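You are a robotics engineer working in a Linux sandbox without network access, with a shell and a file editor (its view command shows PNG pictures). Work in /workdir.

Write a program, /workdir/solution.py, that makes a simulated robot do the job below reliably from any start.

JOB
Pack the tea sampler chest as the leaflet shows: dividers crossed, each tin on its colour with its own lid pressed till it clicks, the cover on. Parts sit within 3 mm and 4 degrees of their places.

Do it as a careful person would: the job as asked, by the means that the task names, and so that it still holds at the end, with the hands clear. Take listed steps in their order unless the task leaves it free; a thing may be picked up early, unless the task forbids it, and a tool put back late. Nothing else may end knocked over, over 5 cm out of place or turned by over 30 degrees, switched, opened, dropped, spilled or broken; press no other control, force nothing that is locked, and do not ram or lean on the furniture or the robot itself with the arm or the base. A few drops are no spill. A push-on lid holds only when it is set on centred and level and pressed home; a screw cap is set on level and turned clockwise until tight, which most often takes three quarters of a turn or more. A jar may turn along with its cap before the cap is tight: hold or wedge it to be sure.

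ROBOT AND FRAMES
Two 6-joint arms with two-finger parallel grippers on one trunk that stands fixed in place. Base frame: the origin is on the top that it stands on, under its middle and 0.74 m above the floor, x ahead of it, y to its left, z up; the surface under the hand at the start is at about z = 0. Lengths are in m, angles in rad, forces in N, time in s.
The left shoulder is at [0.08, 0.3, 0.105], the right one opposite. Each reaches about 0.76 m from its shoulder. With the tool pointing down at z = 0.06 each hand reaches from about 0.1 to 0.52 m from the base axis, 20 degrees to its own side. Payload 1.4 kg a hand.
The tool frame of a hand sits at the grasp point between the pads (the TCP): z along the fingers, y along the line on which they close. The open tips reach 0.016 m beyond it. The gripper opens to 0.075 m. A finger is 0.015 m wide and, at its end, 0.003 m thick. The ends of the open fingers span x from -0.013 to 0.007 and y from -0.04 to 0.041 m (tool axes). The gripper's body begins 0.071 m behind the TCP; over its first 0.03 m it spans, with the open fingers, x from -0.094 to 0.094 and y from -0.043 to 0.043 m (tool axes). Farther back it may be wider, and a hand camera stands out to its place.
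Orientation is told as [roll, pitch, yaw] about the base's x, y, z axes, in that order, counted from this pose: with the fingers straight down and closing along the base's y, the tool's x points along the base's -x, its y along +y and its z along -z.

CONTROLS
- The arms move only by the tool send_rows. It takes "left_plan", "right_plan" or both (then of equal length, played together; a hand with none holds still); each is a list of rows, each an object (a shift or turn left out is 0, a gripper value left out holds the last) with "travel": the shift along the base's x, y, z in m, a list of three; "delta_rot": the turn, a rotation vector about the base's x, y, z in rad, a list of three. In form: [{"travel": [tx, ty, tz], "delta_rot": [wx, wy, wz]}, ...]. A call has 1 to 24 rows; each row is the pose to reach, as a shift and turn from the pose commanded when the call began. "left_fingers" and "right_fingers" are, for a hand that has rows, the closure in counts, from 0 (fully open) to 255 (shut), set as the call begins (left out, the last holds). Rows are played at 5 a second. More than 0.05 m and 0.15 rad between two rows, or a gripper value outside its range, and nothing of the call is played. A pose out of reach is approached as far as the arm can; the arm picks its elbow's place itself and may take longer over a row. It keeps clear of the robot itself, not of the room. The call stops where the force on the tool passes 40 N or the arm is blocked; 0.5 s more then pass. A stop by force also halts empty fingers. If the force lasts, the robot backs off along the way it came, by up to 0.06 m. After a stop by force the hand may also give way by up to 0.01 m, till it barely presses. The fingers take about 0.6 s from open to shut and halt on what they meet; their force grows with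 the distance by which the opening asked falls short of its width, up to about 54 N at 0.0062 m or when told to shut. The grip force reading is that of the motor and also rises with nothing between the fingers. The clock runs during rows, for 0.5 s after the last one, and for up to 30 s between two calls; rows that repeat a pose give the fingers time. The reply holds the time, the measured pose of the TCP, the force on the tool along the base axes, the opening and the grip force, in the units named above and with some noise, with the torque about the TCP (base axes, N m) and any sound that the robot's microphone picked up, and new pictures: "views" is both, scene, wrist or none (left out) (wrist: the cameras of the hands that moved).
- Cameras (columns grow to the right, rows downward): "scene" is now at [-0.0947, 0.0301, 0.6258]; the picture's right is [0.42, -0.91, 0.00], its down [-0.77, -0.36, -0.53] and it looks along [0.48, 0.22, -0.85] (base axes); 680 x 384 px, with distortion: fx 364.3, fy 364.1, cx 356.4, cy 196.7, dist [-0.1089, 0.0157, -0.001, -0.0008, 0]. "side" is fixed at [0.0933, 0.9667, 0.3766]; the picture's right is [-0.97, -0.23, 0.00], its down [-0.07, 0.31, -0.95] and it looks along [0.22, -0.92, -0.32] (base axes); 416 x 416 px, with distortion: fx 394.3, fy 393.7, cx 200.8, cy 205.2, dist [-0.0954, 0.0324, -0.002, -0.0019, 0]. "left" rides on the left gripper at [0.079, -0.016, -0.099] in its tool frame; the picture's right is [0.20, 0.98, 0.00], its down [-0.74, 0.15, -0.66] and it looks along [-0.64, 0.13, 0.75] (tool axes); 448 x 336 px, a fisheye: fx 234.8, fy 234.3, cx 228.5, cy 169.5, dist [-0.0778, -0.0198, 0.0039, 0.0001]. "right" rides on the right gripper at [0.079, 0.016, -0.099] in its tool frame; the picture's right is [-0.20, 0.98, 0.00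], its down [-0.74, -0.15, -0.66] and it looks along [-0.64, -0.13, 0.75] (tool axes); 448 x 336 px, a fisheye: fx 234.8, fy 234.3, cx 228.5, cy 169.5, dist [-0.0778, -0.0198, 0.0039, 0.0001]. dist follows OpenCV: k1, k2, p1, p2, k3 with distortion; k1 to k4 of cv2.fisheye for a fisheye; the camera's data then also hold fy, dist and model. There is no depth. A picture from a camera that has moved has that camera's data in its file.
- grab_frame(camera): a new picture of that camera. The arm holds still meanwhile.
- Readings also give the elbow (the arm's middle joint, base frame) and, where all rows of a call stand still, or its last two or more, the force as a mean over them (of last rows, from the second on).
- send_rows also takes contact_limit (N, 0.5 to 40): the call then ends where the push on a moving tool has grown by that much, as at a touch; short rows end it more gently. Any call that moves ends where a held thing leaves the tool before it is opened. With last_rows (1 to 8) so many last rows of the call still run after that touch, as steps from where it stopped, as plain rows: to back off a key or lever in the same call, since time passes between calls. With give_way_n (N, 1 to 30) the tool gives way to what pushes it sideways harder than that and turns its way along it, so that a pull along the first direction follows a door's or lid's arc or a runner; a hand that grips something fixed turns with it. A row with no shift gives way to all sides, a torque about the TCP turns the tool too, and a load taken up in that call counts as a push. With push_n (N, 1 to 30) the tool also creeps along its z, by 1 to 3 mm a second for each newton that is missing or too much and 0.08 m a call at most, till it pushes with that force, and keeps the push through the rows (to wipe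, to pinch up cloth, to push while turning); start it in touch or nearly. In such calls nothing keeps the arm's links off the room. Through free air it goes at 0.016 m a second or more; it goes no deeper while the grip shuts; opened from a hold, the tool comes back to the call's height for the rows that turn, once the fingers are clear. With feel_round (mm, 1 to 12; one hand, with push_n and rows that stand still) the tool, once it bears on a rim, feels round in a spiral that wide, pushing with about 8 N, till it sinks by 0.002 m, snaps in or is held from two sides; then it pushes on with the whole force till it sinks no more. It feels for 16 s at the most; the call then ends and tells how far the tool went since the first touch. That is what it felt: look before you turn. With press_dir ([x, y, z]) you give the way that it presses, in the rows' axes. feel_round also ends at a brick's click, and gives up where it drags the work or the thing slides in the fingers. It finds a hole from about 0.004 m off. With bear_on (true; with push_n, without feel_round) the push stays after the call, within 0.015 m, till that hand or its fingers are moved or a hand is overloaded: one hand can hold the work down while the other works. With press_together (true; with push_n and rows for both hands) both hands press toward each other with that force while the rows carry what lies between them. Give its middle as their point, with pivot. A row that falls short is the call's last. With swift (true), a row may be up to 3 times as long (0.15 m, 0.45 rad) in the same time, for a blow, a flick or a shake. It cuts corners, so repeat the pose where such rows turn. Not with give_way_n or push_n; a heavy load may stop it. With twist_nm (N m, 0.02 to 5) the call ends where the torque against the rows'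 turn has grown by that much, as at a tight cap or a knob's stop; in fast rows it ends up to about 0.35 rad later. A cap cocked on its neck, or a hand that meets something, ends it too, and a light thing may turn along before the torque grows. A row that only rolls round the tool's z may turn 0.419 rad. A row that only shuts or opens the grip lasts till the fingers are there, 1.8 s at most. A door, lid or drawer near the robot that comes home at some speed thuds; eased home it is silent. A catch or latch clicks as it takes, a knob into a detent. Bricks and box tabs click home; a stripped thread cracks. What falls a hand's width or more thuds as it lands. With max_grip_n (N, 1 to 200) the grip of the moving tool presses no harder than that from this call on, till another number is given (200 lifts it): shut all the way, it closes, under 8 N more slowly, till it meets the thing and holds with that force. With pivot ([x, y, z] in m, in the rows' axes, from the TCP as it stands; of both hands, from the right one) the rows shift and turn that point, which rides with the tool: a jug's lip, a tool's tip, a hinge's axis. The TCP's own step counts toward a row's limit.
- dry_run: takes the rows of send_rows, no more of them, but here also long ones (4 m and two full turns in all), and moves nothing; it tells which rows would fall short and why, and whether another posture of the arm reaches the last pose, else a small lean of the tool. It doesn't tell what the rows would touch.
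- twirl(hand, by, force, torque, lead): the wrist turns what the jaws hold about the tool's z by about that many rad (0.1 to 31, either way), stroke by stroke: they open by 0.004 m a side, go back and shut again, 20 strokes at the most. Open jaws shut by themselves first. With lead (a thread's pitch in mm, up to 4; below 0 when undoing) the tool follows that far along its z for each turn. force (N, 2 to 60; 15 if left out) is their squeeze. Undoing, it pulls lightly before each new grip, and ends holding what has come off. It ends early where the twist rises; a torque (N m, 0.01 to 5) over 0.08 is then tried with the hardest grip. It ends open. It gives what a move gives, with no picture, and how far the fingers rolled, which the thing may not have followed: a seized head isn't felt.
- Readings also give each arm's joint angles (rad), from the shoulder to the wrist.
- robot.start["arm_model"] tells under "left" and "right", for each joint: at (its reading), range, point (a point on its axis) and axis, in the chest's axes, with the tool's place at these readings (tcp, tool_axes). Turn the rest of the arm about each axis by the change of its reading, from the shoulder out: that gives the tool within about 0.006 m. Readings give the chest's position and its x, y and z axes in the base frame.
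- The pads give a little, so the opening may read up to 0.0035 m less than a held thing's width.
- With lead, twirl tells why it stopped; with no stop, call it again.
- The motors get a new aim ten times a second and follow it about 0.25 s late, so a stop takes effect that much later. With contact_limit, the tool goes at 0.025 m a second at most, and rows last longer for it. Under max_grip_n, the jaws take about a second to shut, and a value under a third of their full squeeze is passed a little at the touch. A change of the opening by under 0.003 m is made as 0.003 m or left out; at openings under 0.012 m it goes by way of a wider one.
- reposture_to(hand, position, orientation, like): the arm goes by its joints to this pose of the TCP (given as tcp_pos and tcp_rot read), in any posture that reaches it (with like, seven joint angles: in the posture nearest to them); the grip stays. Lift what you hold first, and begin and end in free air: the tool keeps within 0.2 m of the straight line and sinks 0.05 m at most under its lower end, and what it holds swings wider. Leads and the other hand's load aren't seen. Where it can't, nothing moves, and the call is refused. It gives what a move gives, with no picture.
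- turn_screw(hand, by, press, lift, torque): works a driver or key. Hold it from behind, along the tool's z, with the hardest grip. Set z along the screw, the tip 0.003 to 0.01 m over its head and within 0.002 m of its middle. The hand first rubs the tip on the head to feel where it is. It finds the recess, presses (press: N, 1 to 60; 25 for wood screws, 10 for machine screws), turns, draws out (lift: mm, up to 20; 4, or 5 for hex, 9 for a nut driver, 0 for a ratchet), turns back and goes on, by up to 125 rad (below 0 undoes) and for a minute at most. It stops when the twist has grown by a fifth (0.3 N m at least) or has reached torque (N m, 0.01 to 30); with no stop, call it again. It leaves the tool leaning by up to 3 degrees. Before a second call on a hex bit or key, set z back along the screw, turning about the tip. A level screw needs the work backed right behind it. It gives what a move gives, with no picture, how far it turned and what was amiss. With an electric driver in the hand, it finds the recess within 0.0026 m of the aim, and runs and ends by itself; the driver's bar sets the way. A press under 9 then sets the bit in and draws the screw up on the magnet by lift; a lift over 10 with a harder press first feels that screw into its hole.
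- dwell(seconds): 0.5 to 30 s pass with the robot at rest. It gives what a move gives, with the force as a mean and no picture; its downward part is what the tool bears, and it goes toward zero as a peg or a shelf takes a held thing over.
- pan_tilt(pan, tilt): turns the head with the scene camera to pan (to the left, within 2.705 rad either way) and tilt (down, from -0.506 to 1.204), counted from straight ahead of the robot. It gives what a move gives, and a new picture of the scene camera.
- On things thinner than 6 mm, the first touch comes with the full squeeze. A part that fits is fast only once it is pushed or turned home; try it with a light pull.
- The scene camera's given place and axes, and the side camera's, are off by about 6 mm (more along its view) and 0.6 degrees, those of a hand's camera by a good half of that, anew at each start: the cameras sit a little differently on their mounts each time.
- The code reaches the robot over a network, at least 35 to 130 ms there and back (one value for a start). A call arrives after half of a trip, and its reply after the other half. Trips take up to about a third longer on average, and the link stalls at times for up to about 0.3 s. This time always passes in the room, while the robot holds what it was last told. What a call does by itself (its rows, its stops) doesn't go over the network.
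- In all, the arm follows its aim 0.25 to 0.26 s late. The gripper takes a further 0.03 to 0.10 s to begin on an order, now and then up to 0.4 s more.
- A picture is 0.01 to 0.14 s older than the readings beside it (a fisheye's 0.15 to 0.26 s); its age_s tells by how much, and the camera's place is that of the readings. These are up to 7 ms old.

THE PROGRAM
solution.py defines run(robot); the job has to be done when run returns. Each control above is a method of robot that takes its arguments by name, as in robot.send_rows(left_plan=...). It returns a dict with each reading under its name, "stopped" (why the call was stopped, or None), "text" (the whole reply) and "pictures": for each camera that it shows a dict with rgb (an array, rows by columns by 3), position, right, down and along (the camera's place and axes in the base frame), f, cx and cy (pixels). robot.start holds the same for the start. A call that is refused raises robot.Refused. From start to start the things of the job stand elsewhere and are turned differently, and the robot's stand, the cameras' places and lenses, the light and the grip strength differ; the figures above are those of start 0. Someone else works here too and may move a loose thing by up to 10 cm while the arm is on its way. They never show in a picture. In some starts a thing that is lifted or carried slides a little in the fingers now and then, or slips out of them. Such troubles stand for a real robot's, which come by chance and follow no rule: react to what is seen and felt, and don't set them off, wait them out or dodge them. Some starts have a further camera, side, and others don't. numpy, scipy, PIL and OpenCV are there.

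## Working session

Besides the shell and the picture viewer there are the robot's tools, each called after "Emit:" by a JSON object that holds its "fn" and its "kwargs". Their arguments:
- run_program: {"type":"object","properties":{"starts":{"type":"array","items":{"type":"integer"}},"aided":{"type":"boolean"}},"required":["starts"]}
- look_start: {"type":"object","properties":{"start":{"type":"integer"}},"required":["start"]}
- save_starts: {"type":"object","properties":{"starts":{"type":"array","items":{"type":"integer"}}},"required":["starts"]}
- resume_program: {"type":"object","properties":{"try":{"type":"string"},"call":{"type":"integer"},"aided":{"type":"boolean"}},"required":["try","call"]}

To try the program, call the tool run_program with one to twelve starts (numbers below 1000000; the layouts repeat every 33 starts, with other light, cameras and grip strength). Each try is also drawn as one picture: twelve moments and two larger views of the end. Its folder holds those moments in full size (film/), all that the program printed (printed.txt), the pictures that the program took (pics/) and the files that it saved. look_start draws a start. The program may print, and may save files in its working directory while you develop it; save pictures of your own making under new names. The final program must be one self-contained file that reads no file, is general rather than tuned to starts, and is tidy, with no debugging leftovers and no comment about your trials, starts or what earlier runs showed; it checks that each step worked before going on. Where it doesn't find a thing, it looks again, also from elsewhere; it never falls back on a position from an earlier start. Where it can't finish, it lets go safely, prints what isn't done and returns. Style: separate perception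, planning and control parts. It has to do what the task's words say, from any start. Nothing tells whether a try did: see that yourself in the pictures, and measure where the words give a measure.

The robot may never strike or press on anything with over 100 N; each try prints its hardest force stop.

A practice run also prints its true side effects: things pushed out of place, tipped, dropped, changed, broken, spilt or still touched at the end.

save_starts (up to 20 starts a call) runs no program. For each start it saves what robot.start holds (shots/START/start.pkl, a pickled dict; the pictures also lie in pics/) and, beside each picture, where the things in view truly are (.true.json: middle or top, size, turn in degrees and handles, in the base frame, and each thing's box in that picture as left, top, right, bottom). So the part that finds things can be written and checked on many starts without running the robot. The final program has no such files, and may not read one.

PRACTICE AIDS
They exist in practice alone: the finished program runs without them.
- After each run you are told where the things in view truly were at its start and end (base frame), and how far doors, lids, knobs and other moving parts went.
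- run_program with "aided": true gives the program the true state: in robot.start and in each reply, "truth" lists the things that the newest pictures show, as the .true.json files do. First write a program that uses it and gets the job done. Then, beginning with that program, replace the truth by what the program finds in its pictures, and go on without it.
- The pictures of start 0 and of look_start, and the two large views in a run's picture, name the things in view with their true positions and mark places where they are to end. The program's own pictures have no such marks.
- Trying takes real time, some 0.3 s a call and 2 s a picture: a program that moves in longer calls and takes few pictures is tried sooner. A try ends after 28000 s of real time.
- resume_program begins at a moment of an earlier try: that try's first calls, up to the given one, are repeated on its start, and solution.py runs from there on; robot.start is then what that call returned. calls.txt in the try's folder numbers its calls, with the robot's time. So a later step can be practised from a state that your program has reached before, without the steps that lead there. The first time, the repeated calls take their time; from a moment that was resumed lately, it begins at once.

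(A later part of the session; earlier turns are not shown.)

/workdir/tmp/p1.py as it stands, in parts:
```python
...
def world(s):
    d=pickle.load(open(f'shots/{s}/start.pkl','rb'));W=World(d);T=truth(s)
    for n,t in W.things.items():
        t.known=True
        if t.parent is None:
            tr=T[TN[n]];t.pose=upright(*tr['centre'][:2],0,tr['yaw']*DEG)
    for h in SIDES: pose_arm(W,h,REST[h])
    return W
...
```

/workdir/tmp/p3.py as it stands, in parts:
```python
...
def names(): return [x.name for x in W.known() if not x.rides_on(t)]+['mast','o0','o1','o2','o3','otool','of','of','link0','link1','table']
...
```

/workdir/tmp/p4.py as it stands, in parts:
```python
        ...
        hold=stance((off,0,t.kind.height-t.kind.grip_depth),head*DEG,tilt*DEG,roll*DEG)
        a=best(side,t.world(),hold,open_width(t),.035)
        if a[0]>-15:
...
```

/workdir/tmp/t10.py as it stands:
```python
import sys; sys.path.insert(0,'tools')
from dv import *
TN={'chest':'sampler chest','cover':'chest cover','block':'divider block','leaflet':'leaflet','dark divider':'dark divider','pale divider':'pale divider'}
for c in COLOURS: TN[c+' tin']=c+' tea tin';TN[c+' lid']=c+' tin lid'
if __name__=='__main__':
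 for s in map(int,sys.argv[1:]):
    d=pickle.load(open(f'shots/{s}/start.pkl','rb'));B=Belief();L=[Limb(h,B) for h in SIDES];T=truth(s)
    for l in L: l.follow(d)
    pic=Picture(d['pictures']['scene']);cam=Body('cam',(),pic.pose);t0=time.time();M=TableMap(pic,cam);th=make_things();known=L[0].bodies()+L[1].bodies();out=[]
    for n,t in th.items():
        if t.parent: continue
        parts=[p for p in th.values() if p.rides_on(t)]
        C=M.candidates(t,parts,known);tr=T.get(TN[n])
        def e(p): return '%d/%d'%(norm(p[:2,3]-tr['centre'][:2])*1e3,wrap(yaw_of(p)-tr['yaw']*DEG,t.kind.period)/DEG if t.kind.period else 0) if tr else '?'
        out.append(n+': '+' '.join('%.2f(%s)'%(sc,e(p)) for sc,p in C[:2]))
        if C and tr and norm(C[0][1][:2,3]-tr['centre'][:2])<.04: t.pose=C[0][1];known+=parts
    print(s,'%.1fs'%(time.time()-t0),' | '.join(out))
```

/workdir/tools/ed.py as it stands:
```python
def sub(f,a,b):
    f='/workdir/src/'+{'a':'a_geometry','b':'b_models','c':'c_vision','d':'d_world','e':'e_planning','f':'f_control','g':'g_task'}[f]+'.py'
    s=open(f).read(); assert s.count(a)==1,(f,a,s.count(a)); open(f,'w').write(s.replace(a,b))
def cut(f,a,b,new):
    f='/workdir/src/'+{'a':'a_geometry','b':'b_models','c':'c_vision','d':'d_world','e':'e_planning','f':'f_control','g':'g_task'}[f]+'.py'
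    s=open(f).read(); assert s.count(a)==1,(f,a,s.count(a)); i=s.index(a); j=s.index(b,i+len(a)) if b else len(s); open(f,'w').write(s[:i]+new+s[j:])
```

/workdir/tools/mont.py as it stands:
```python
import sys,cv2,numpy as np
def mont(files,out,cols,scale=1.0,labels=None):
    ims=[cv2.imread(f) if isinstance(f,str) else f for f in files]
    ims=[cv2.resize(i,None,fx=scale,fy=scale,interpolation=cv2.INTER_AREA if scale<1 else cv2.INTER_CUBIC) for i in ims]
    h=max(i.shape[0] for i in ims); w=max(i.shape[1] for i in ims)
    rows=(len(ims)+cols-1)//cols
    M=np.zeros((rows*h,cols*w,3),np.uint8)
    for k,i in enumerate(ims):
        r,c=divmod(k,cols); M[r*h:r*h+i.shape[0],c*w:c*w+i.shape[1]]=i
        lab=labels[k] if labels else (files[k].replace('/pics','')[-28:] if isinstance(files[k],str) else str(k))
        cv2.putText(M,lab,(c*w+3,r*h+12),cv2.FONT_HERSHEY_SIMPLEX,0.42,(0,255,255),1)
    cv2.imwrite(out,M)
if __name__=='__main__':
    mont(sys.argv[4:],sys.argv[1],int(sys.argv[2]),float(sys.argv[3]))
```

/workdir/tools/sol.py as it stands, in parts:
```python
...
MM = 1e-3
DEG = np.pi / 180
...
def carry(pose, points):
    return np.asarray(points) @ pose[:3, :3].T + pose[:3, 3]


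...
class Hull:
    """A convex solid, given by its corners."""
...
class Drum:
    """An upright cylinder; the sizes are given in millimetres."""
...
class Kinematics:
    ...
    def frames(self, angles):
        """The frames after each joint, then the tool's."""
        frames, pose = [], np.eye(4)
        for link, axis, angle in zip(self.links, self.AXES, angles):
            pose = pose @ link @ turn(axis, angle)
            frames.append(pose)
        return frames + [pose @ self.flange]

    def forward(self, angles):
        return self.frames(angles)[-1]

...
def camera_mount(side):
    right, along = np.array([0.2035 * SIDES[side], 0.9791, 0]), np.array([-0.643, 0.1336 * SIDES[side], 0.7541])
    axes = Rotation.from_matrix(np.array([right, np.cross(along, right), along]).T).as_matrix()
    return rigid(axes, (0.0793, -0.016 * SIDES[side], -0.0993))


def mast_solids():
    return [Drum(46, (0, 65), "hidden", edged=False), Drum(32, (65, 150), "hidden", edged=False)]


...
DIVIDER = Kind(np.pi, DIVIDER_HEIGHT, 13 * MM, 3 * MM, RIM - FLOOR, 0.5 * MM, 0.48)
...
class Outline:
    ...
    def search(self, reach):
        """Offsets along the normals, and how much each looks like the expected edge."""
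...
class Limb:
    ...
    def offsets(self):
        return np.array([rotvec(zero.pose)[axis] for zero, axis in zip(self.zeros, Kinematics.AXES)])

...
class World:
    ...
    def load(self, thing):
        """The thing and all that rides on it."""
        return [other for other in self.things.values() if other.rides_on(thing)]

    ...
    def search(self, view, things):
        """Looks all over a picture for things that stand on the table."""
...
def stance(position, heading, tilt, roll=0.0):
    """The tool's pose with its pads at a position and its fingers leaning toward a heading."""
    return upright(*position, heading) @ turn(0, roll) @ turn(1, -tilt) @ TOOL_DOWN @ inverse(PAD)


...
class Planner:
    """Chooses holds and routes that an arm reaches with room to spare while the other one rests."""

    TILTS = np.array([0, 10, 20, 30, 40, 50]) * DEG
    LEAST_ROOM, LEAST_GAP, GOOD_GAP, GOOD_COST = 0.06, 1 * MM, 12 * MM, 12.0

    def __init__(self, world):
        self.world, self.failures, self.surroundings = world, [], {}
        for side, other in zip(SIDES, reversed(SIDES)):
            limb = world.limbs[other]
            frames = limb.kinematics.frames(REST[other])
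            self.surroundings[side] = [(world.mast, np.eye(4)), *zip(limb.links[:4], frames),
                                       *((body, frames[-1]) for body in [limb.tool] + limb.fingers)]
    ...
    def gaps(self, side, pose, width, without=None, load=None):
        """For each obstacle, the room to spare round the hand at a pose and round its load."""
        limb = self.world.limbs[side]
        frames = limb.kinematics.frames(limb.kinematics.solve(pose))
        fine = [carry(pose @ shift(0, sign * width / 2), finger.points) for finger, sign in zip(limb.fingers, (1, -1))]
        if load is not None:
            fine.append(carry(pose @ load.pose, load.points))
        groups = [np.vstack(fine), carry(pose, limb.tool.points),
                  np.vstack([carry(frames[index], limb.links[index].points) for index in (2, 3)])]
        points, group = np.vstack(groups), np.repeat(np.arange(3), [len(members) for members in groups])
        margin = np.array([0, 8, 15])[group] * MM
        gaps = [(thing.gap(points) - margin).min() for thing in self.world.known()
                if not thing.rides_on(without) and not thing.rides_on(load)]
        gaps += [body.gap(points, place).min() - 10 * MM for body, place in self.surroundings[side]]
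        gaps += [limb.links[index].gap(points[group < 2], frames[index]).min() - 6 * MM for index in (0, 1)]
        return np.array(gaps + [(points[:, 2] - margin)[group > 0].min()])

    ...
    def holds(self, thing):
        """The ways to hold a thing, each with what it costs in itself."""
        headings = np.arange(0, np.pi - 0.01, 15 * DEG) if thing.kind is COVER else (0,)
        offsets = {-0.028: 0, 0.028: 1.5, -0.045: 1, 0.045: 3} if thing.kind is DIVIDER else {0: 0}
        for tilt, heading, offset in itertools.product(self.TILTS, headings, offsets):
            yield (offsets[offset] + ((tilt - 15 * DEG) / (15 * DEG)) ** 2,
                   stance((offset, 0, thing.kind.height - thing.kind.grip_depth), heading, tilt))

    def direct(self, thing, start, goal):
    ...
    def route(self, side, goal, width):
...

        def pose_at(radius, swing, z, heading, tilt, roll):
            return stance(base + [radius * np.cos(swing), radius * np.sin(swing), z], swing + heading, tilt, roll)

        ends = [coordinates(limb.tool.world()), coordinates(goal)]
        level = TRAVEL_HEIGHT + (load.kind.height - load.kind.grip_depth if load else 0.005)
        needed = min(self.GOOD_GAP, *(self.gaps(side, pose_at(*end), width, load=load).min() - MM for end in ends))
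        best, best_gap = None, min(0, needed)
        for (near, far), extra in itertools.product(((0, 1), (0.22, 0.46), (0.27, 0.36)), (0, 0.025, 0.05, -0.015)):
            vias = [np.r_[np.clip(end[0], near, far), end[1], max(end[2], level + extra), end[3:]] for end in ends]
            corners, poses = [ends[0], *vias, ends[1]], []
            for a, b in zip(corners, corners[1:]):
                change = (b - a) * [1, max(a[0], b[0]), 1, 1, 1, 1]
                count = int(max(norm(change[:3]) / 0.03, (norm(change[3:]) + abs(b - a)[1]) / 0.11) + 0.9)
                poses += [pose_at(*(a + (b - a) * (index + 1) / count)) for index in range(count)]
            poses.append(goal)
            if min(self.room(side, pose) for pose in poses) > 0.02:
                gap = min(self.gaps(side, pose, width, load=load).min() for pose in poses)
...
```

```bash
cd /workdir; cat > tmp/p5.py <<'EOF'
from p1 import *
import re
D=sum((pickle.load(open(f'runs/021_start{s}/probe.pkl','rb')) for s in (0,1)),[])
W=world(0)
for t in W.things.values(): t.known=False
P=Planner(W);names=['mast','o0','o1','o2','o3','otool','of','of','link0','link1'];R={}
CASES=[]
for side,width,kind,qs,text,oq in D:
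    K=W.limbs[side].kinematics;m=re.search(r'fall short: row ([\d, ]+) \(row (\d+): ([^;]*)',text)
    rows=[int(x) for x in m.group(1).split(',')] if m else []
    if rows and rows[0]<=4: R.setdefault(('early',m.group(3)[:30]),[]).append(0);continue
    i=rows[0]-1 if rows else len(qs)-1
    g=[P.gaps(side,K.forward(q),width)[:-1] for q in qs[i-1:i+1]]
    R.setdefault((names[g[1].argmin()],m.group(3)[:30] if m else 'none',width),[]).append((g[0].min()+g[1].min())/2/MM)
    CASES.append((side,width,kind,qs[i-1],qs[i],m.group(3) if m else None,oq,(g[0].min()+g[1].min())/2/MM))
for k in sorted(R,key=str): print(k,len(R[k]),np.percentile(R[k],[0,10,50,90,100]).round(0))
pickle.dump(CASES,open('tmp/cases.pkl','wb'))
EOF
python3 tmp/p5.py
```

```text
('early', "the arm would meet the robot's") 1 [0. 0. 0. 0. 0.]
('link0', "the arm would meet the robot's", 0.025) 185 [-28. -21. -13.  -1.  35.]
('link0', "the arm would meet the robot's", 0.075) 163 [-27. -15.  -7.   1.  24.]
('link0', 'none', 0.025) 24 [-14. -12.  -6.   0.   2.]
('link0', 'none', 0.075) 13 [-7. -7. -3.  2.  2.]
('link1', "the arm would meet the robot's", 0.025) 77 [-25. -13.  -7.   1.  10.]
('link1', "the arm would meet the robot's", 0.075) 113 [-16. -10.  -1.   5.  30.]
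('link1', 'none', 0.025) 15 [-13.  -9.  -7.  -0.   4.]
('link1', 'none', 0.075) 6 [-9. -9. -4. -1.  1.]
('mast', "the arm would meet the robot's", 0.025) 77 [-39. -34. -20.   3.  30.]
('mast', "the arm would meet the robot's", 0.075) 93 [-35. -26. -14.  -2.  29.]
('mast', 'none', 0.025) 28 [-33. -19. -15.  -4.   0.]
('mast', 'none', 0.075) 15 [-32. -25. -14.  12.  30.]
('o0', "the arm would meet the robot's", 0.025) 3 [-0.  2. 12. 12. 12.]
('o0', "the arm would meet the robot's", 0.075) 1 [30. 30. 30. 30. 30.]
('o0', 'none', 0.025) 3 [-5. -4. -2.  1.  1.]
('o0', 'the arm would meet the other a', 0.075) 1 [-15. -15. -15. -15. -15.]
('o1', "the arm would meet the robot's", 0.025) 1 [9. 9. 9. 9. 9.]
('o1', "the arm would meet the robot's", 0.075) 3 [ 4.  8. 23. 29. 30.]
('o1', 'none', 0.025) 3 [-18. -16.  -5.  -3.  -2.]
('o1', 'none', 0.075) 1 [-12. -12. -12. -12. -12.]
('o1', 'the arm would meet the other a', 0.025) 2 [-18. -16. -10.  -3.  -1.]
('o1', 'the arm would meet the other a', 0.075) 3 [-14. -13.  -7.   5.   8.]
('otool', "the arm would meet the robot's", 0.075) 1 [-11. -11. -11. -11. -11.]
('otool', 'none', 0.025) 4 [-19. -14.  -3.  -2.  -2.]
('otool', 'none', 0.075) 2 [-27. -25. -17. -10.  -8.]
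('otool', 'the arm would meet the other a', 0.025) 18 [-26. -15.   1.   4.   4.]
('otool', 'the arm would meet the other a', 0.075) 24 [-26. -19.  -2.   4.   8.]
```

```bash
cd /workdir; cat > tmp/p6.py <<'EOF'
from p1 import *
C=pickle.load(open('tmp/cases.pkl','rb'));W=world(0)
for side,width,kind,q0,q1,why,oq,g in sorted(C,key=lambda c:(c[2],-c[-1])):
    if why and g>5:
        K=W.limbs[side].kinematics;F=K.frames(q1);print(side[0],width,kind,round(g),why[19:30],q1,'tcp',F[-1][:3,3],'wrist',F[4][:3,3],'cam',carry(F[-1],camera_mount(side)[:3,3]))
EOF
python3 tmp/p6.py | head -70
```

```text
l 0.075 mast 29 the robot's [-1.5   0.13  0.05 -0.32  0.22  0.98] tcp [ 0.08 -0.01  0.14] wrist [ 0.08 -0.01  0.31] cam [-0.01  0.02  0.21]
r 0.025 mast 25 the robot's [ 2.06 -0.18  0.37 -0.13 -0.53 -1.7 ] tcp [ 0.   -0.09  0.14] wrist [-0.04 -0.1   0.3 ] cam [-0.12 -0.12  0.18]
l 0.075 mast 23 the robot's [-1.18 -0.59  1.13 -1.24 -0.22 -0.25] tcp [0.13 0.07 0.04] wrist [0.12 0.15 0.19] cam [0.1  0.2  0.06]
r 0.075 mast 21 the robot's [ 1.4  -0.12  0.44 -0.31 -0.13 -1.59] tcp [ 0.08 -0.06  0.1 ] wrist [ 0.1  -0.06  0.27] cam [-0.01 -0.03  0.19]
r 0.025 mast 18 the robot's [ 2.08 -0.2   0.4  -0.2  -0.58 -1.56] tcp [-0.   -0.08  0.14] wrist [-0.05 -0.11  0.3 ] cam [-0.11 -0.13  0.18]
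r 0.025 mast 16 the robot's [ 1.48  0.04  0.16 -0.28 -0.47 -1.4 ] tcp [ 0.12 -0.01  0.14] wrist [ 0.09 -0.01  0.31] cam [ 0.01 -0.    0.19]
l 0.025 mast 14 the robot's [-1.42 -0.11  0.43 -0.29  0.2   1.71] tcp [0.09 0.06 0.1 ] wrist [0.1  0.06 0.27] cam [-0.    0.02  0.18]
l 0.075 mast 14 the robot's [-1.35 -0.44  1.13 -1.3  -0.38 -0.5 ] tcp [0.07 0.06 0.02] wrist [0.1  0.13 0.17] cam [0.1  0.18 0.04]
r 0.025 mast 12 the robot's [ 1.55  0.16  0.03 -0.25 -0.5  -1.44] tcp [0.11 0.02 0.14] wrist [0.07 0.02 0.3 ] cam [-0.01  0.03  0.19]
l 0.025 mast 9 the robot's [-1.37  0.3   0.14 -0.38 -0.07  0.92] tcp [ 0.07 -0.01  0.07] wrist [ 0.13 -0.03  0.23] cam [0.   0.01 0.18]
r 0.075 other 30 the robot's [ 1.3   0.56 -0.05 -1.16  0.51  0.57] tcp [0.14 0.21 0.06] wrist [0.18 0.13 0.2 ] cam [0.18 0.09 0.07]
r 0.075 other 30 the robot's [ 1.36  0.94 -0.67 -0.57 -0.48 -0.97] tcp [0.21 0.21 0.02] wrist [0.17 0.2  0.18] cam [0.1  0.19 0.06]
l 0.025 other 30 the robot's [-1.42  0.37  0.27 -1.43 -0.26 -0.25] tcp [ 0.1  -0.19  0.05] wrist [ 0.12 -0.1   0.2 ] cam [ 0.11 -0.06  0.06]
r 0.075 other 23 the robot's [ 1.58  0.72 -0.28 -0.42 -0.64 -1.61] tcp [0.12 0.14 0.02] wrist [0.05 0.14 0.18] cam [-0.    0.16  0.05]
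r 0.025 other 12 the robot's [ 1.37  1.02 -0.83 -0.66 -0.61 -0.84] tcp [0.24 0.25 0.04] wrist [0.17 0.22 0.19] cam [0.12 0.22 0.06]
l 0.025 other 12 the robot's [-1.49  0.56  0.03 -1.19  0.16  0.23] tcp [ 0.12 -0.19  0.02] wrist [ 0.1  -0.14  0.18] cam [ 0.06 -0.08  0.05]
r 0.025 other 9 the robot's [ 1.48  0.81 -0.42 -0.35 -0.17  1.32] tcp [0.17 0.13 0.02] wrist [0.1  0.16 0.18] cam [0.22 0.1  0.13]
r 0.075 other 8 the other a [ 1.58  0.72 -0.67 -0.23 -0.8  -1.31] tcp [0.15 0.17 0.13] wrist [0.06 0.15 0.28] cam [0.02 0.16 0.14]
l 0.075 other 8 the other a [-1.26  0.74 -0.22 -1.14  0.43  0.53] tcp [ 0.28 -0.2   0.02] wrist [ 0.21 -0.16  0.17] cam [ 0.16 -0.15  0.04]
l 0.075 other 5 the other a [-1.35  0.67 -0.32 -0.67  0.1   0.29] tcp [ 0.17 -0.16  0.04] wrist [ 0.16 -0.15  0.21] cam [ 0.1  -0.07  0.11]
r 0.025 own 35 the robot's [-1.29 -0.47  1.19 -1.35  0.54  0.62] tcp [ 0.19 -0.5   0.02] wrist [ 0.11 -0.46  0.16] cam [ 0.08 -0.43  0.03]
l 0.075 own 30 the robot's [ 1.27 -0.32  0.94 -0.64  0.02  0.82] tcp [0.13 0.43 0.02] wrist [0.11 0.46 0.19] cam [0.18 0.37 0.12]
r 0.075 own 24 the robot's [-1.32 -0.36  0.96 -0.52  0.39  1.79] tcp [ 0.12 -0.44  0.02] wrist [ 0.1  -0.45  0.19] cam [ 0.01 -0.48  0.08]
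r 0.075 own 24 the robot's [-1.28 -0.33  0.87 -0.51  0.02 -0.59] tcp [ 0.12 -0.42  0.04] wrist [ 0.11 -0.47  0.21] cam [ 0.16 -0.35  0.14]
l 0.075 own 20 the robot's [-1.18 -0.35  0.96 -0.62 -0.01 -0.88] tcp [0.14 0.18 0.02] wrist [0.12 0.15 0.19] cam [0.17 0.26 0.12]
r 0.075 own 18 the robot's [-1.43 -0.34  0.9  -0.48  0.12 -1.  ] tcp [ 0.13 -0.42  0.04] wrist [ 0.08 -0.46  0.2 ] cam [ 0.19 -0.39  0.15]
l 0.075 own 18 the robot's [-0.7  -0.71  1.17 -1.16  0.24  0.27] tcp [0.24 0.18 0.04] wrist [0.17 0.21 0.19] cam [0.12 0.21 0.06]
l 0.025 own 17 the robot's [-0.73 -0.64  1.13 -0.9   0.33  0.64] tcp [0.2  0.21 0.02] wrist [0.16 0.21 0.19] cam [0.09 0.19 0.07]
r 0.075 own 14 the robot's [-0.89 -0.48  1.01 -0.55  0.21  1.51] tcp [ 0.14 -0.41  0.02] wrist [ 0.15 -0.41  0.19] cam [ 0.05 -0.46  0.1 ]
r 0.075 own 13 the robot's [-0.96 -0.48  1.02 -0.56  0.25  1.46] tcp [ 0.14 -0.42  0.02] wrist [ 0.14 -0.42  0.19] cam [ 0.04 -0.45  0.1 ]
r 0.025 own 10 the robot's [-1.74 -0.41  1.09 -0.56  0.77  1.74] tcp [ 0.12 -0.44  0.02] wrist [ 0.04 -0.43  0.17] cam [-0.   -0.42  0.03]
l 0.025 own 8 the robot's [ 1.34 -0.45  0.83 -0.3  -0.05  0.49] tcp [0.11 0.39 0.07] wrist [0.09 0.45 0.23] cam [0.14 0.32 0.18]
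l 0.025 own 7 the robot's [ 1.72 -0.35  1.1  -0.53 -0.84 -1.85] tcp [0.14 0.43 0.02] wrist [0.04 0.43 0.16] cam [0.01 0.42 0.02]
r 0.075 own 7 the robot's [ 1.32 -0.7   1.23 -0.88 -0.71 -1.05] tcp [ 0.17 -0.17  0.02] wrist [ 0.09 -0.19  0.17] cam [ 0.05 -0.18  0.03]
r 0.075 own 6 the robot's [-1.18 -0.56  0.91 -0.49 -0.08 -0.48] tcp [ 0.11 -0.41  0.06] wrist [ 0.11 -0.43  0.23] cam [ 0.14 -0.32  0.14]
l 0.025 own 6 the robot's [-0.58 -0.31  0.92 -0.4  -0.13  0.56] tcp [0.11 0.21 0.04] wrist [0.19 0.21 0.19] cam [0.06 0.2  0.16]
l 0.075 own 6 the robot's [-0.3  -0.57  0.91 -0.36 -0.42 -1.54] tcp [0.18 0.23 0.06] wrist [0.18 0.26 0.23] cam [0.19 0.35 0.12]
r 0.075 own 6 the robot's [ 0.52 -0.53  1.11 -0.64  0.67  1.48] tcp [ 0.14 -0.17  0.02] wrist [ 0.17 -0.24  0.18] cam [ 0.18 -0.29  0.05]
l 0.075 own 6 the robot's [-0.72 -0.49  0.89 -0.39 -0.02  1.06] tcp [0.12 0.19 0.06] wrist [0.17 0.21 0.22] cam [0.06 0.15 0.16]
r 0.075 own 5 the robot's [-0.88 -0.45  1.01 -0.62 -0.03 -0.47] tcp [ 0.15 -0.38  0.02] wrist [ 0.15 -0.42  0.19] cam [ 0.14 -0.3   0.11]
l 0.075 own 5 the robot's [ 0.9  -0.28  0.82 -0.35 -0.06  0.28] tcp [0.14 0.37 0.06] wrist [0.17 0.44 0.21] cam [0.13 0.31 0.17]
l 0.075 own 5 the robot's [-0.72 -0.59  1.08 -0.67 -0.4  -1.14] tcp [0.15 0.18 0.02] wrist [0.16 0.21 0.19] cam [0.17 0.3  0.08]
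```

```bash
cd /workdir; N=5 TILT='range(36,62,3)' python3 tmp/p4.py 20 "pale divider";  N=4 TILT='range(36,62,3)' python3 tmp/p4.py 20 "dark divider"; sed -i 's/t.world(),hold,open_width(t),.035)/t.world(),hold,open_width(t),float(os.environ.get("RISE",.035)))/' tmp/p4.py; RISE=0.005 N=6 TILT='range(56,74,2)' python3 tmp/p4.py 20 cover; ls shots/20/pics
```

```text
left 45 0 0 -0.058 -9.4 180 0.08 chest [-0.36  1.04 -0.82 -0.96  0.31  0.33] | -3.7 0 1.03 chest [-0.39  0.51  0.09 -1.23 -0.51 -0.59]
left 57 0 0 0 -9.5 180 0.01 chest [-0.34  1.16 -0.9  -1.21  0.36  0.24] | -2.9 0 0.95 table [-0.44  0.59  0.12 -1.56 -0.58 -0.44]
left 54 0 0 -0.014 -10.1 180 0.04 chest [-0.35  1.12 -0.87 -1.15  0.35  0.27] | 5.4 0 0.97 table [-0.43  0.56  0.11 -1.48 -0.57 -0.48]
left 48 0 0 -0.052 -10.8 180 0.22 chest [-0.36  1.01 -0.72 -1.07  0.33  0.31] | -3.6 0 1.0 chest [-0.39  0.5   0.13 -1.31 -0.54 -0.57]
left 60 0 0 0 -11.1 180 0.25 table [-0.35  1.1  -0.74 -1.36  0.37  0.23] | -11.1 0 0.92 table [-0.43  0.58  0.17 -1.67 -0.61 -0.42]
left 48 0 0 -0.028 5.6 180 0.22 block [-0.26  1.01 -0.73 -1.09  0.25  0.24] | 6.7 180 0.49 red lid [-0.81  0.83 -0.47 -0.72  0.78  1.09]
left 45 0 0 -0.045 5.6 180 0.26 block [-0.26  0.98 -0.69 -1.04  0.25  0.25] | 0.4 180 0.46 chest [-0.83  0.83 -0.49 -0.65  0.74  1.13]
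left 48 0 0 -0.045 5.6 180 0.43 block [-0.27  0.92 -0.55 -1.17  0.26  0.24] | -0.4 180 0.51 chest [-0.85  0.82 -0.44 -0.7   0.79  1.13]
left 51 0 0 -0.014 10.6 180 0.21 block [-0.25  1.04 -0.74 -1.16  0.26  0.22] | -0.8 180 0.53 red lid [-0.8   0.83 -0.44 -0.79  0.82  1.05]
right 68 0 0 0 -2.1 180 0.12 table [ 0.25  1.21 -0.96 -1.43  0.13  0.05] | 15.0 180 1.07 yellow lid [ 0.63  0.35  0.41 -1.94 -0.2  -0.08]
right 68 0 165 0 -2.1 0 0.1 table [ 0.31  1.22 -0.98 -1.42 -0.18 -0.07] | 13.3 0 1.02 green lid [ 0.72  0.4   0.33 -1.85 -0.52 -0.23]
right 70 0 0 0 -7.5 180 0.24 table [ 0.25  1.17 -0.85 -1.54  0.13  0.05] | 15.0 180 1.04 yellow lid [ 0.64  0.35  0.45 -2.01 -0.2  -0.07]
right 70 0 165 0 -7.5 0 0.22 table [ 0.31  1.18 -0.87 -1.52 -0.18 -0.07] | 13.3 0 1.0 green lid [ 0.73  0.4   0.36 -1.92 -0.53 -0.22]
right 72 0 0 0 -12.8 180 0.32 table [ 0.24  1.14 -0.77 -1.63  0.13  0.04] | 15.0 180 1.0 red lid [ 0.64  0.35  0.48 -2.08 -0.21 -0.07]
right 72 0 15 0 -12.8 180 0.09 table [ 0.18  1.25 -1.   -1.48  0.44  0.15] | 13.2 180 1.0 red lid [ 0.53  0.35  0.49 -2.09  0.14  0.05]
000_left.json
000_left.png
000_left.true.json
000_right.json
000_right.png
000_right.true.json
000_scene.json
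000_scene.png
000_scene.true.json
000_side.json
000_side.png
000_side.true.json
```

```bash
cd /workdir; python3 -c "
import sys;sys.path[:0]=['tools']
from mont import mont
import cv2,glob
f=sorted(glob.glob('shots/20/pics/*.png'));f=[x for x in f if 'scene' in x or 'side' in x]+['start0/pics/000_side.png']
mont([cv2.imread(x) for x in f],'tmp/m.png',3)"
```

```text
(no output)
```

View /workdir/tmp/m.png

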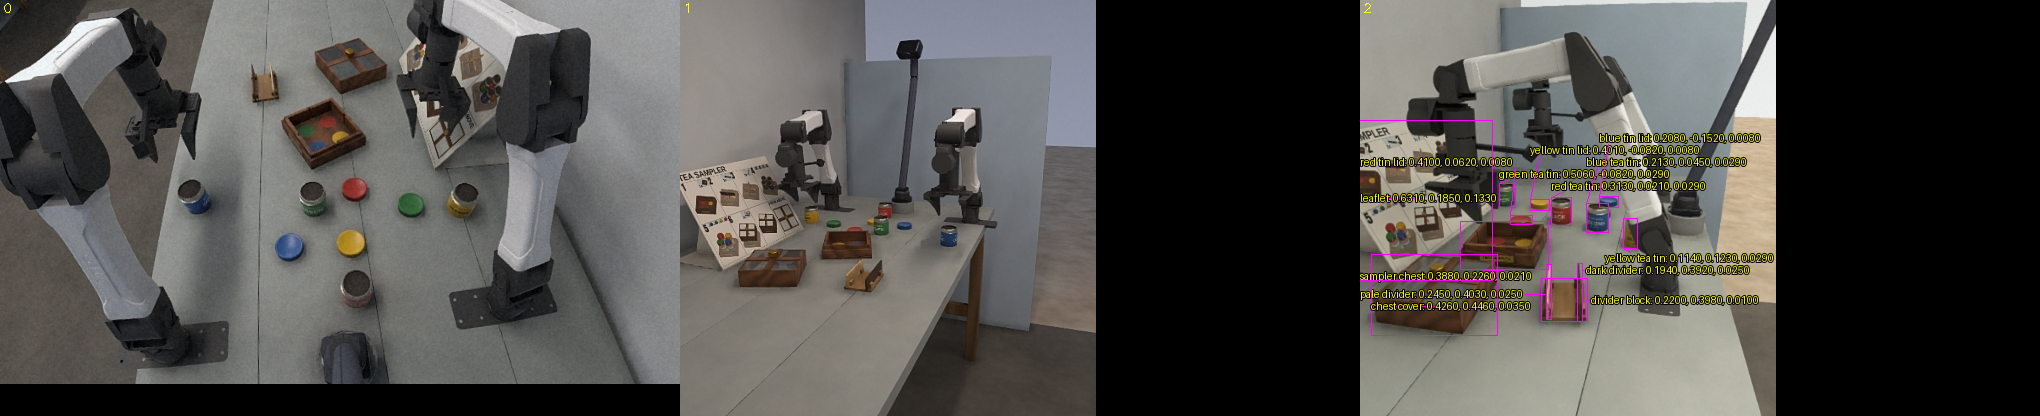

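```bash
cd /workdir/tools; cat > /tmp/e1.py <<'EOF'
from ed import *
sub('b','''    return [Drum(46, (0, 65), "hidden", edged=False), Drum(32, (65, 150), "hidden", edged=False)]
''','''    """The foot of the head's pole, and the pole, which leans back."""
    pole = [(x + back, y, z) for x in (-22, 22) for y in (-22, 22) for back, z in ((0, 150), (-50, 420))]
    return [Drum(46, (0, 65), "hidden", edged=False), Drum(32, (65, 150), "hidden", edged=False),
            Hull(np.array(pole) * MM, "hidden", edged=False)]
''')
sub('e','''    TILTS = np.array([0, 10, 20, 30, 40, 50]) * DEG
''','''    TILTS = np.array([-20, -10, -5, 0, 5, 10, 20, 30, 40, 45, 50, 55]) * DEG
    # Where along a divider the pads may hold it, and what that costs.
    SLIDES = {-0.028: 0, -0.037: 0.8, -0.045: 1, -0.018: 2, -0.056: 4, 0.028: 1.5, 0.037: 2.5, 0.045: 3, 0.018: 3}
''')
sub('e','''        offsets = {-0.028: 0, 0.028: 1.5, -0.045: 1, 0.045: 3} if thing.kind is DIVIDER else {0: 0}
        for tilt, heading, offset in itertools.product(self.TILTS, headings, offsets):
            yield (offsets[offset] + ((tilt - 15 * DEG) / (15 * DEG)) ** 2,
                   stance((offset, 0, thing.kind.height - thing.kind.grip_depth), heading, tilt))
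''','''        slides = self.SLIDES if thing.kind is DIVIDER else {0: 0}
        for tilt, heading, slide in itertools.product(self.TILTS, headings, slides):
            yield (slides[slide] + ((tilt - 15 * DEG) / (15 * DEG)) ** 2,
                   stance((slide, 0, thing.kind.height - thing.kind.grip_depth), heading, tilt))
''')
sub('e','''frames[index]).min() - 6 * MM for index in (0, 1)]''','''frames[index]).min() - 2 * MM for index in (0, 1)]''')
sub('e','''        for (near, far), extra in itertools.product(((0, 1), (0.22, 0.46), (0.27, 0.36)), (0, 0.025, 0.05, -0.015)):
''','''        for (near, far), extra in itertools.product(self.RINGS, (0, 0.025, 0.05, -0.015)):
''')
sub('e','''    LEAST_ROOM, LEAST_GAP,''','''    # Between which distances from its base an arm may swing from one place to another.
    RINGS = ((0, 1), (0.22, 0.46), (0.27, 0.36), (0.16, 0.19))
    LEAST_ROOM, LEAST_GAP,''')
EOF
PYTHONPATH=$PYTHONPATH:. python3 /tmp/e1.py; cd ..; export OMP_NUM_THREADS=1 OPENBLAS_NUM_THREADS=1; python3 tmp/p1.py 4 8 17 31 20 7 26 16
```

```text
4 7s ddR40/5 pdL10/3 rtL20/3 ytR20/3 gtL10/2 btR20/4 rlL10/1 ylL20/1 glR20/1 blR20/1 ccL20/1
8 7s ddL10/2 pdL20/2 rtL10/4 ytL10/2 gtL5/8 btR30/4 rlL40/4 ylL20/1 glL10/1 blL20/1 ccL20/0
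17 7s ddL0/11 pdL10/3 rtL10/3 ytL10/2 gtL20/3 btR20/4 rlR30/2 ylL20/1 glR20/1 blL20/1 ccL20/1
31 8s ddL5/9 pdL10/4 rtR30/4 ytL10/3 gtL20/3 btL20/4 rlR30/2 ylL20/1 glR40/5 blL30/2 ccL20/0
20 4s ddL50/12 pale divider:NONE rtL40/6 ytR30/4 gtL30/4 btL30/4 rlL40/4 ylR30/2 glL30/2 blL20/2 cover:NONE
7 7s ddL5/2 pdL10/3 rtL45/7 ytL5/4 gtR30/5 btR40/8 rlL10/1 ylL10/1 glL10/1 blL20/1 ccL20/1
26 6s ddR10/2 pdR20/2 rtR10/2 ytR10/2 gtR20/3 btR5/5 rlR10/1 ylR20/1 glR20/1 blR20/1 ccR30/1
16 7s ddR20/3 pdR20/2 rtR10/2 ytR10/2 gtL10/4 btR30/7 rlR20/1 ylR20/1 glR10/1 blR20/1 ccL20/1
```

```bash
cd /workdir; grep -v ' home \|push' runs/020_start13/notes.txt | awk '/grip miss/{f=1} f' | grep -v 'look' | head -64 | cut -c1-130
```

```text
[30/11]   grip miss [-0.1  0.5  1.5  0.1 -0.4 -0.2]
[33/12]       truth dd [ 2.3  0.7 -0.8] yaw -0 tilt 1/1
[37/14]       truth dd [ 0.3 -2.9 -4.5] yaw -1 tilt 1/0
[39/15]       truth dd [ 0.2 -3.9 -4.5] yaw -1 tilt 0/1
[42/16]       truth dd [ 0.2 -3.3 -4.9] yaw -0 tilt 0/1
[42/16]   aim [-0.  -0.3 37.3] [ 0.2 -0.2 37.6  0.2 -0.1  0.1]
[43/16]   lower 26 [ 2.4 -1.2 28.7 -0.  -0.6  0.1]
[44/16]   lower -3 [ 2.1 -3.7 12.2 -1.2 -1.   0.3]
[47/17]       truth dd [ 0.5 -2.9 -8.3] yaw -1 tilt 0/9
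[59/18]       truth dd [ 0.5 -2.1 -8.4] yaw -0 tilt 0/10
[59/18]   aim [ 0.2 -0.5 36.4] [-0.4 -1.1 36.1 -0.  -0.2 -0.6]
[63/19]       truth dd [-0.1 -3.1 -8.5] yaw 0 tilt 0/10
[63/19]   aim [-0.2  0.2 38. ] [-0.1 -0.1 38.   0.  -0.  -0.4]
[64/19]   lower 26 [ 0.3 -0.2 26.1  0.  -0.  -0.4]
[65/19]   lower -3 [ 1.  -1.8 11.  -0.5 -0.5 -0.5]
[68/20]       truth dd [ 1.1 -2.4 -7.7] yaw -0 tilt 0/10
[76/21]       truth dd [-0.1 -2.3 -8.5] yaw -1 tilt 0/10
[76/21]   aim [ 0.4  0.4 37.4] [-0.   0.6 37.  -0.3  0.2 -0.2]
[77/21]   lower 26 [ 0.8  0.2 27.  -0.3  0.  -0.2]
[78/21]   lower -3 [ 1.5 -2.9 10.7 -1.2 -0.2 -0.3]
[81/22]       truth dd [ 0.3 -2.  -8.8] yaw -0 tilt 0/10
[85/23]       truth dd [ 0.6 -1.9 -8.9] yaw 0 tilt 0/9
[85/23]   aim [ 0.3 -0.1 35.8] [ 0.5  0.  35.6 -0.1  0.2  0.1]
[86/23]   lower 26 [-0.3  0.5 26.6 -0.1  0.   0.1]
[87/23]   lower -3 [ 1.  -0.8 10.9 -0.5 -0.5  0.1]
[90/24]       truth dd [ 1.1 -2.  -8.3] yaw -0 tilt 0/9
[92/25]       truth dd [ 1.4 -3.1 -8. ] yaw -0 tilt 0/10
[92/25]   aim [ 0.4  0.  37.6] [ 0.4 -0.1 37.5 -0.3 -0.1 -0.2]
[93/25]   lower 26 [ 0.4 -0.1 25.2 -0.3 -0.1 -0.2]
[94/25]   lower -3 [ 2.2 -1.6 10.6 -0.8 -0.7 -0.3]
[97/26]       truth dd [ 0.5 -2.6 -8.1] yaw -0 tilt 0/9
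[99/27]       truth dd [ 1.  -2.9 -7.8] yaw 0 tilt 0/9
[99/27]   aim [-0.   0.1 36.1] [ 0.   0.  35.7 -0.1  0.1 -0.1]
[100/27]   lower 26 [ 0.3 -0.2 26.7 -0.   0.3  0.1]
[101/27]   lower -3 [ 1.2 -1.7 11.  -0.5  0.1  0.1]
[102/27] SETBACK dark divider it does not go in
[107/29]       truth dd [ 0.6  2.8 -5.5] yaw 0 tilt 0/9
[109/30]       truth dd [ 0.2  2.  -6. ] yaw -0 tilt 0/9
[113/31]       truth dd [ 0.1  2.5 -6.3] yaw -0 tilt 0/9
[113/31]   aim [-0.5  0.3 37.3] [-0.7  0.1 36.2  0.3  0.2 -0.1]
[117/32]       truth dd [-0.4  2.4 -6.3] yaw 0 tilt 1/9
[117/32]   aim [-0.1  0.4 35.5] [-0.4  0.  35.2  0.4  0.4 -0. ]
[118/32]   lower 26 [-0.9 -0.1 25.5  0.3  0.7 -0.1]
[119/32]   lower -3 [-0.6 -0.5 12.2  0.2  0.7 -0.5]
[122/33]       truth dd [ 0.4  1.6 -5.5] yaw -1 tilt 1/9
[126/34]       truth dd [-0.1  1.8 -5.9] yaw 0 tilt 0/9
[126/34]   aim [ 0.1 -0.4 35.9] [-0.3 -0.7 35.6  0.   0.3  0.2]
[128/35]       truth dd [-0.4  1.8 -6.6] yaw 0 tilt 0/9
[128/35]   aim [ 0.2  0.3 37.7] [-0.7  0.5 36.9  0.3  0.1 -0.1]
[136/36]       truth dd [-0.1  1.8 -6.5] yaw -0 tilt 0/9
[136/36]   aim [-0.5  0.7 37.4] [-0.2  0.6 37.   0.4  0.1  0.5]
[137/36]   lower 26 [ 0.2  0.7 25.7  0.3  0.3  0.5]
[138/36]   lower -3 [ 1.8  0.8 12.   0.3 -0.  -0. ]
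[141/37]       truth dd [-1.   2.2 -5.8] yaw -0 tilt 0/8
[144/38]       truth dd [-0.4  1.8 -6.2] yaw 1 tilt 0/8
[144/38]   aim [ 0.6 -0.1 36.5] [ 0.4  0.6 36.3  0.2  0.   0.3]
[150/39]       truth dd [-0.5  2.6 -6.8] yaw 0 tilt 0/8
[150/39]   aim [ 0.1 -0.4 37.8] [ 0.1 -0.4 37.7  0.3  0.1 -0. ]
[151/39]   lower 26 [ 0.7 -0.3 25.5  0.3  0.2 -0. ]
[152/39]   lower -3 [ 2.   0.1 11.4  0.2  0.2 -0.7]
[155/40]       truth dd [-0.6  1.8 -6.6] yaw 0 tilt 0/8
[157/41]       truth dd [-0.9  1.8 -6.3] yaw 1 tilt 0/8
[157/41]   aim [-0.3 -0.  36.3] [-0.6 -0.  36.2  0.2 -0.   0.1]
[158/41]   lower 26 [-1.7 -0.3 24.8  0.1  0.1  0.2]
```

```bash
cd /workdir; ls; wc -l src/*.py; ls runs | tail -20
```

```text
pics
runs
shots
solution.py
src
start0
tmp
tools
  238 src/a_geometry.py
  213 src/b_models.py
  369 src/c_vision.py
  219 src/d_world.py
  243 src/e_planning.py
  122 src/f_control.py
  295 src/g_task.py
 1699 total
019_start2
019_start3
019_start5
019_start6
019_start63
019_start7
020_start10
020_start11
020_start12
020_start13
020_start14
020_start15
020_start18
020_start19
020_start21
020_start23
020_start27
020_start9
021_start0
021_start1
```

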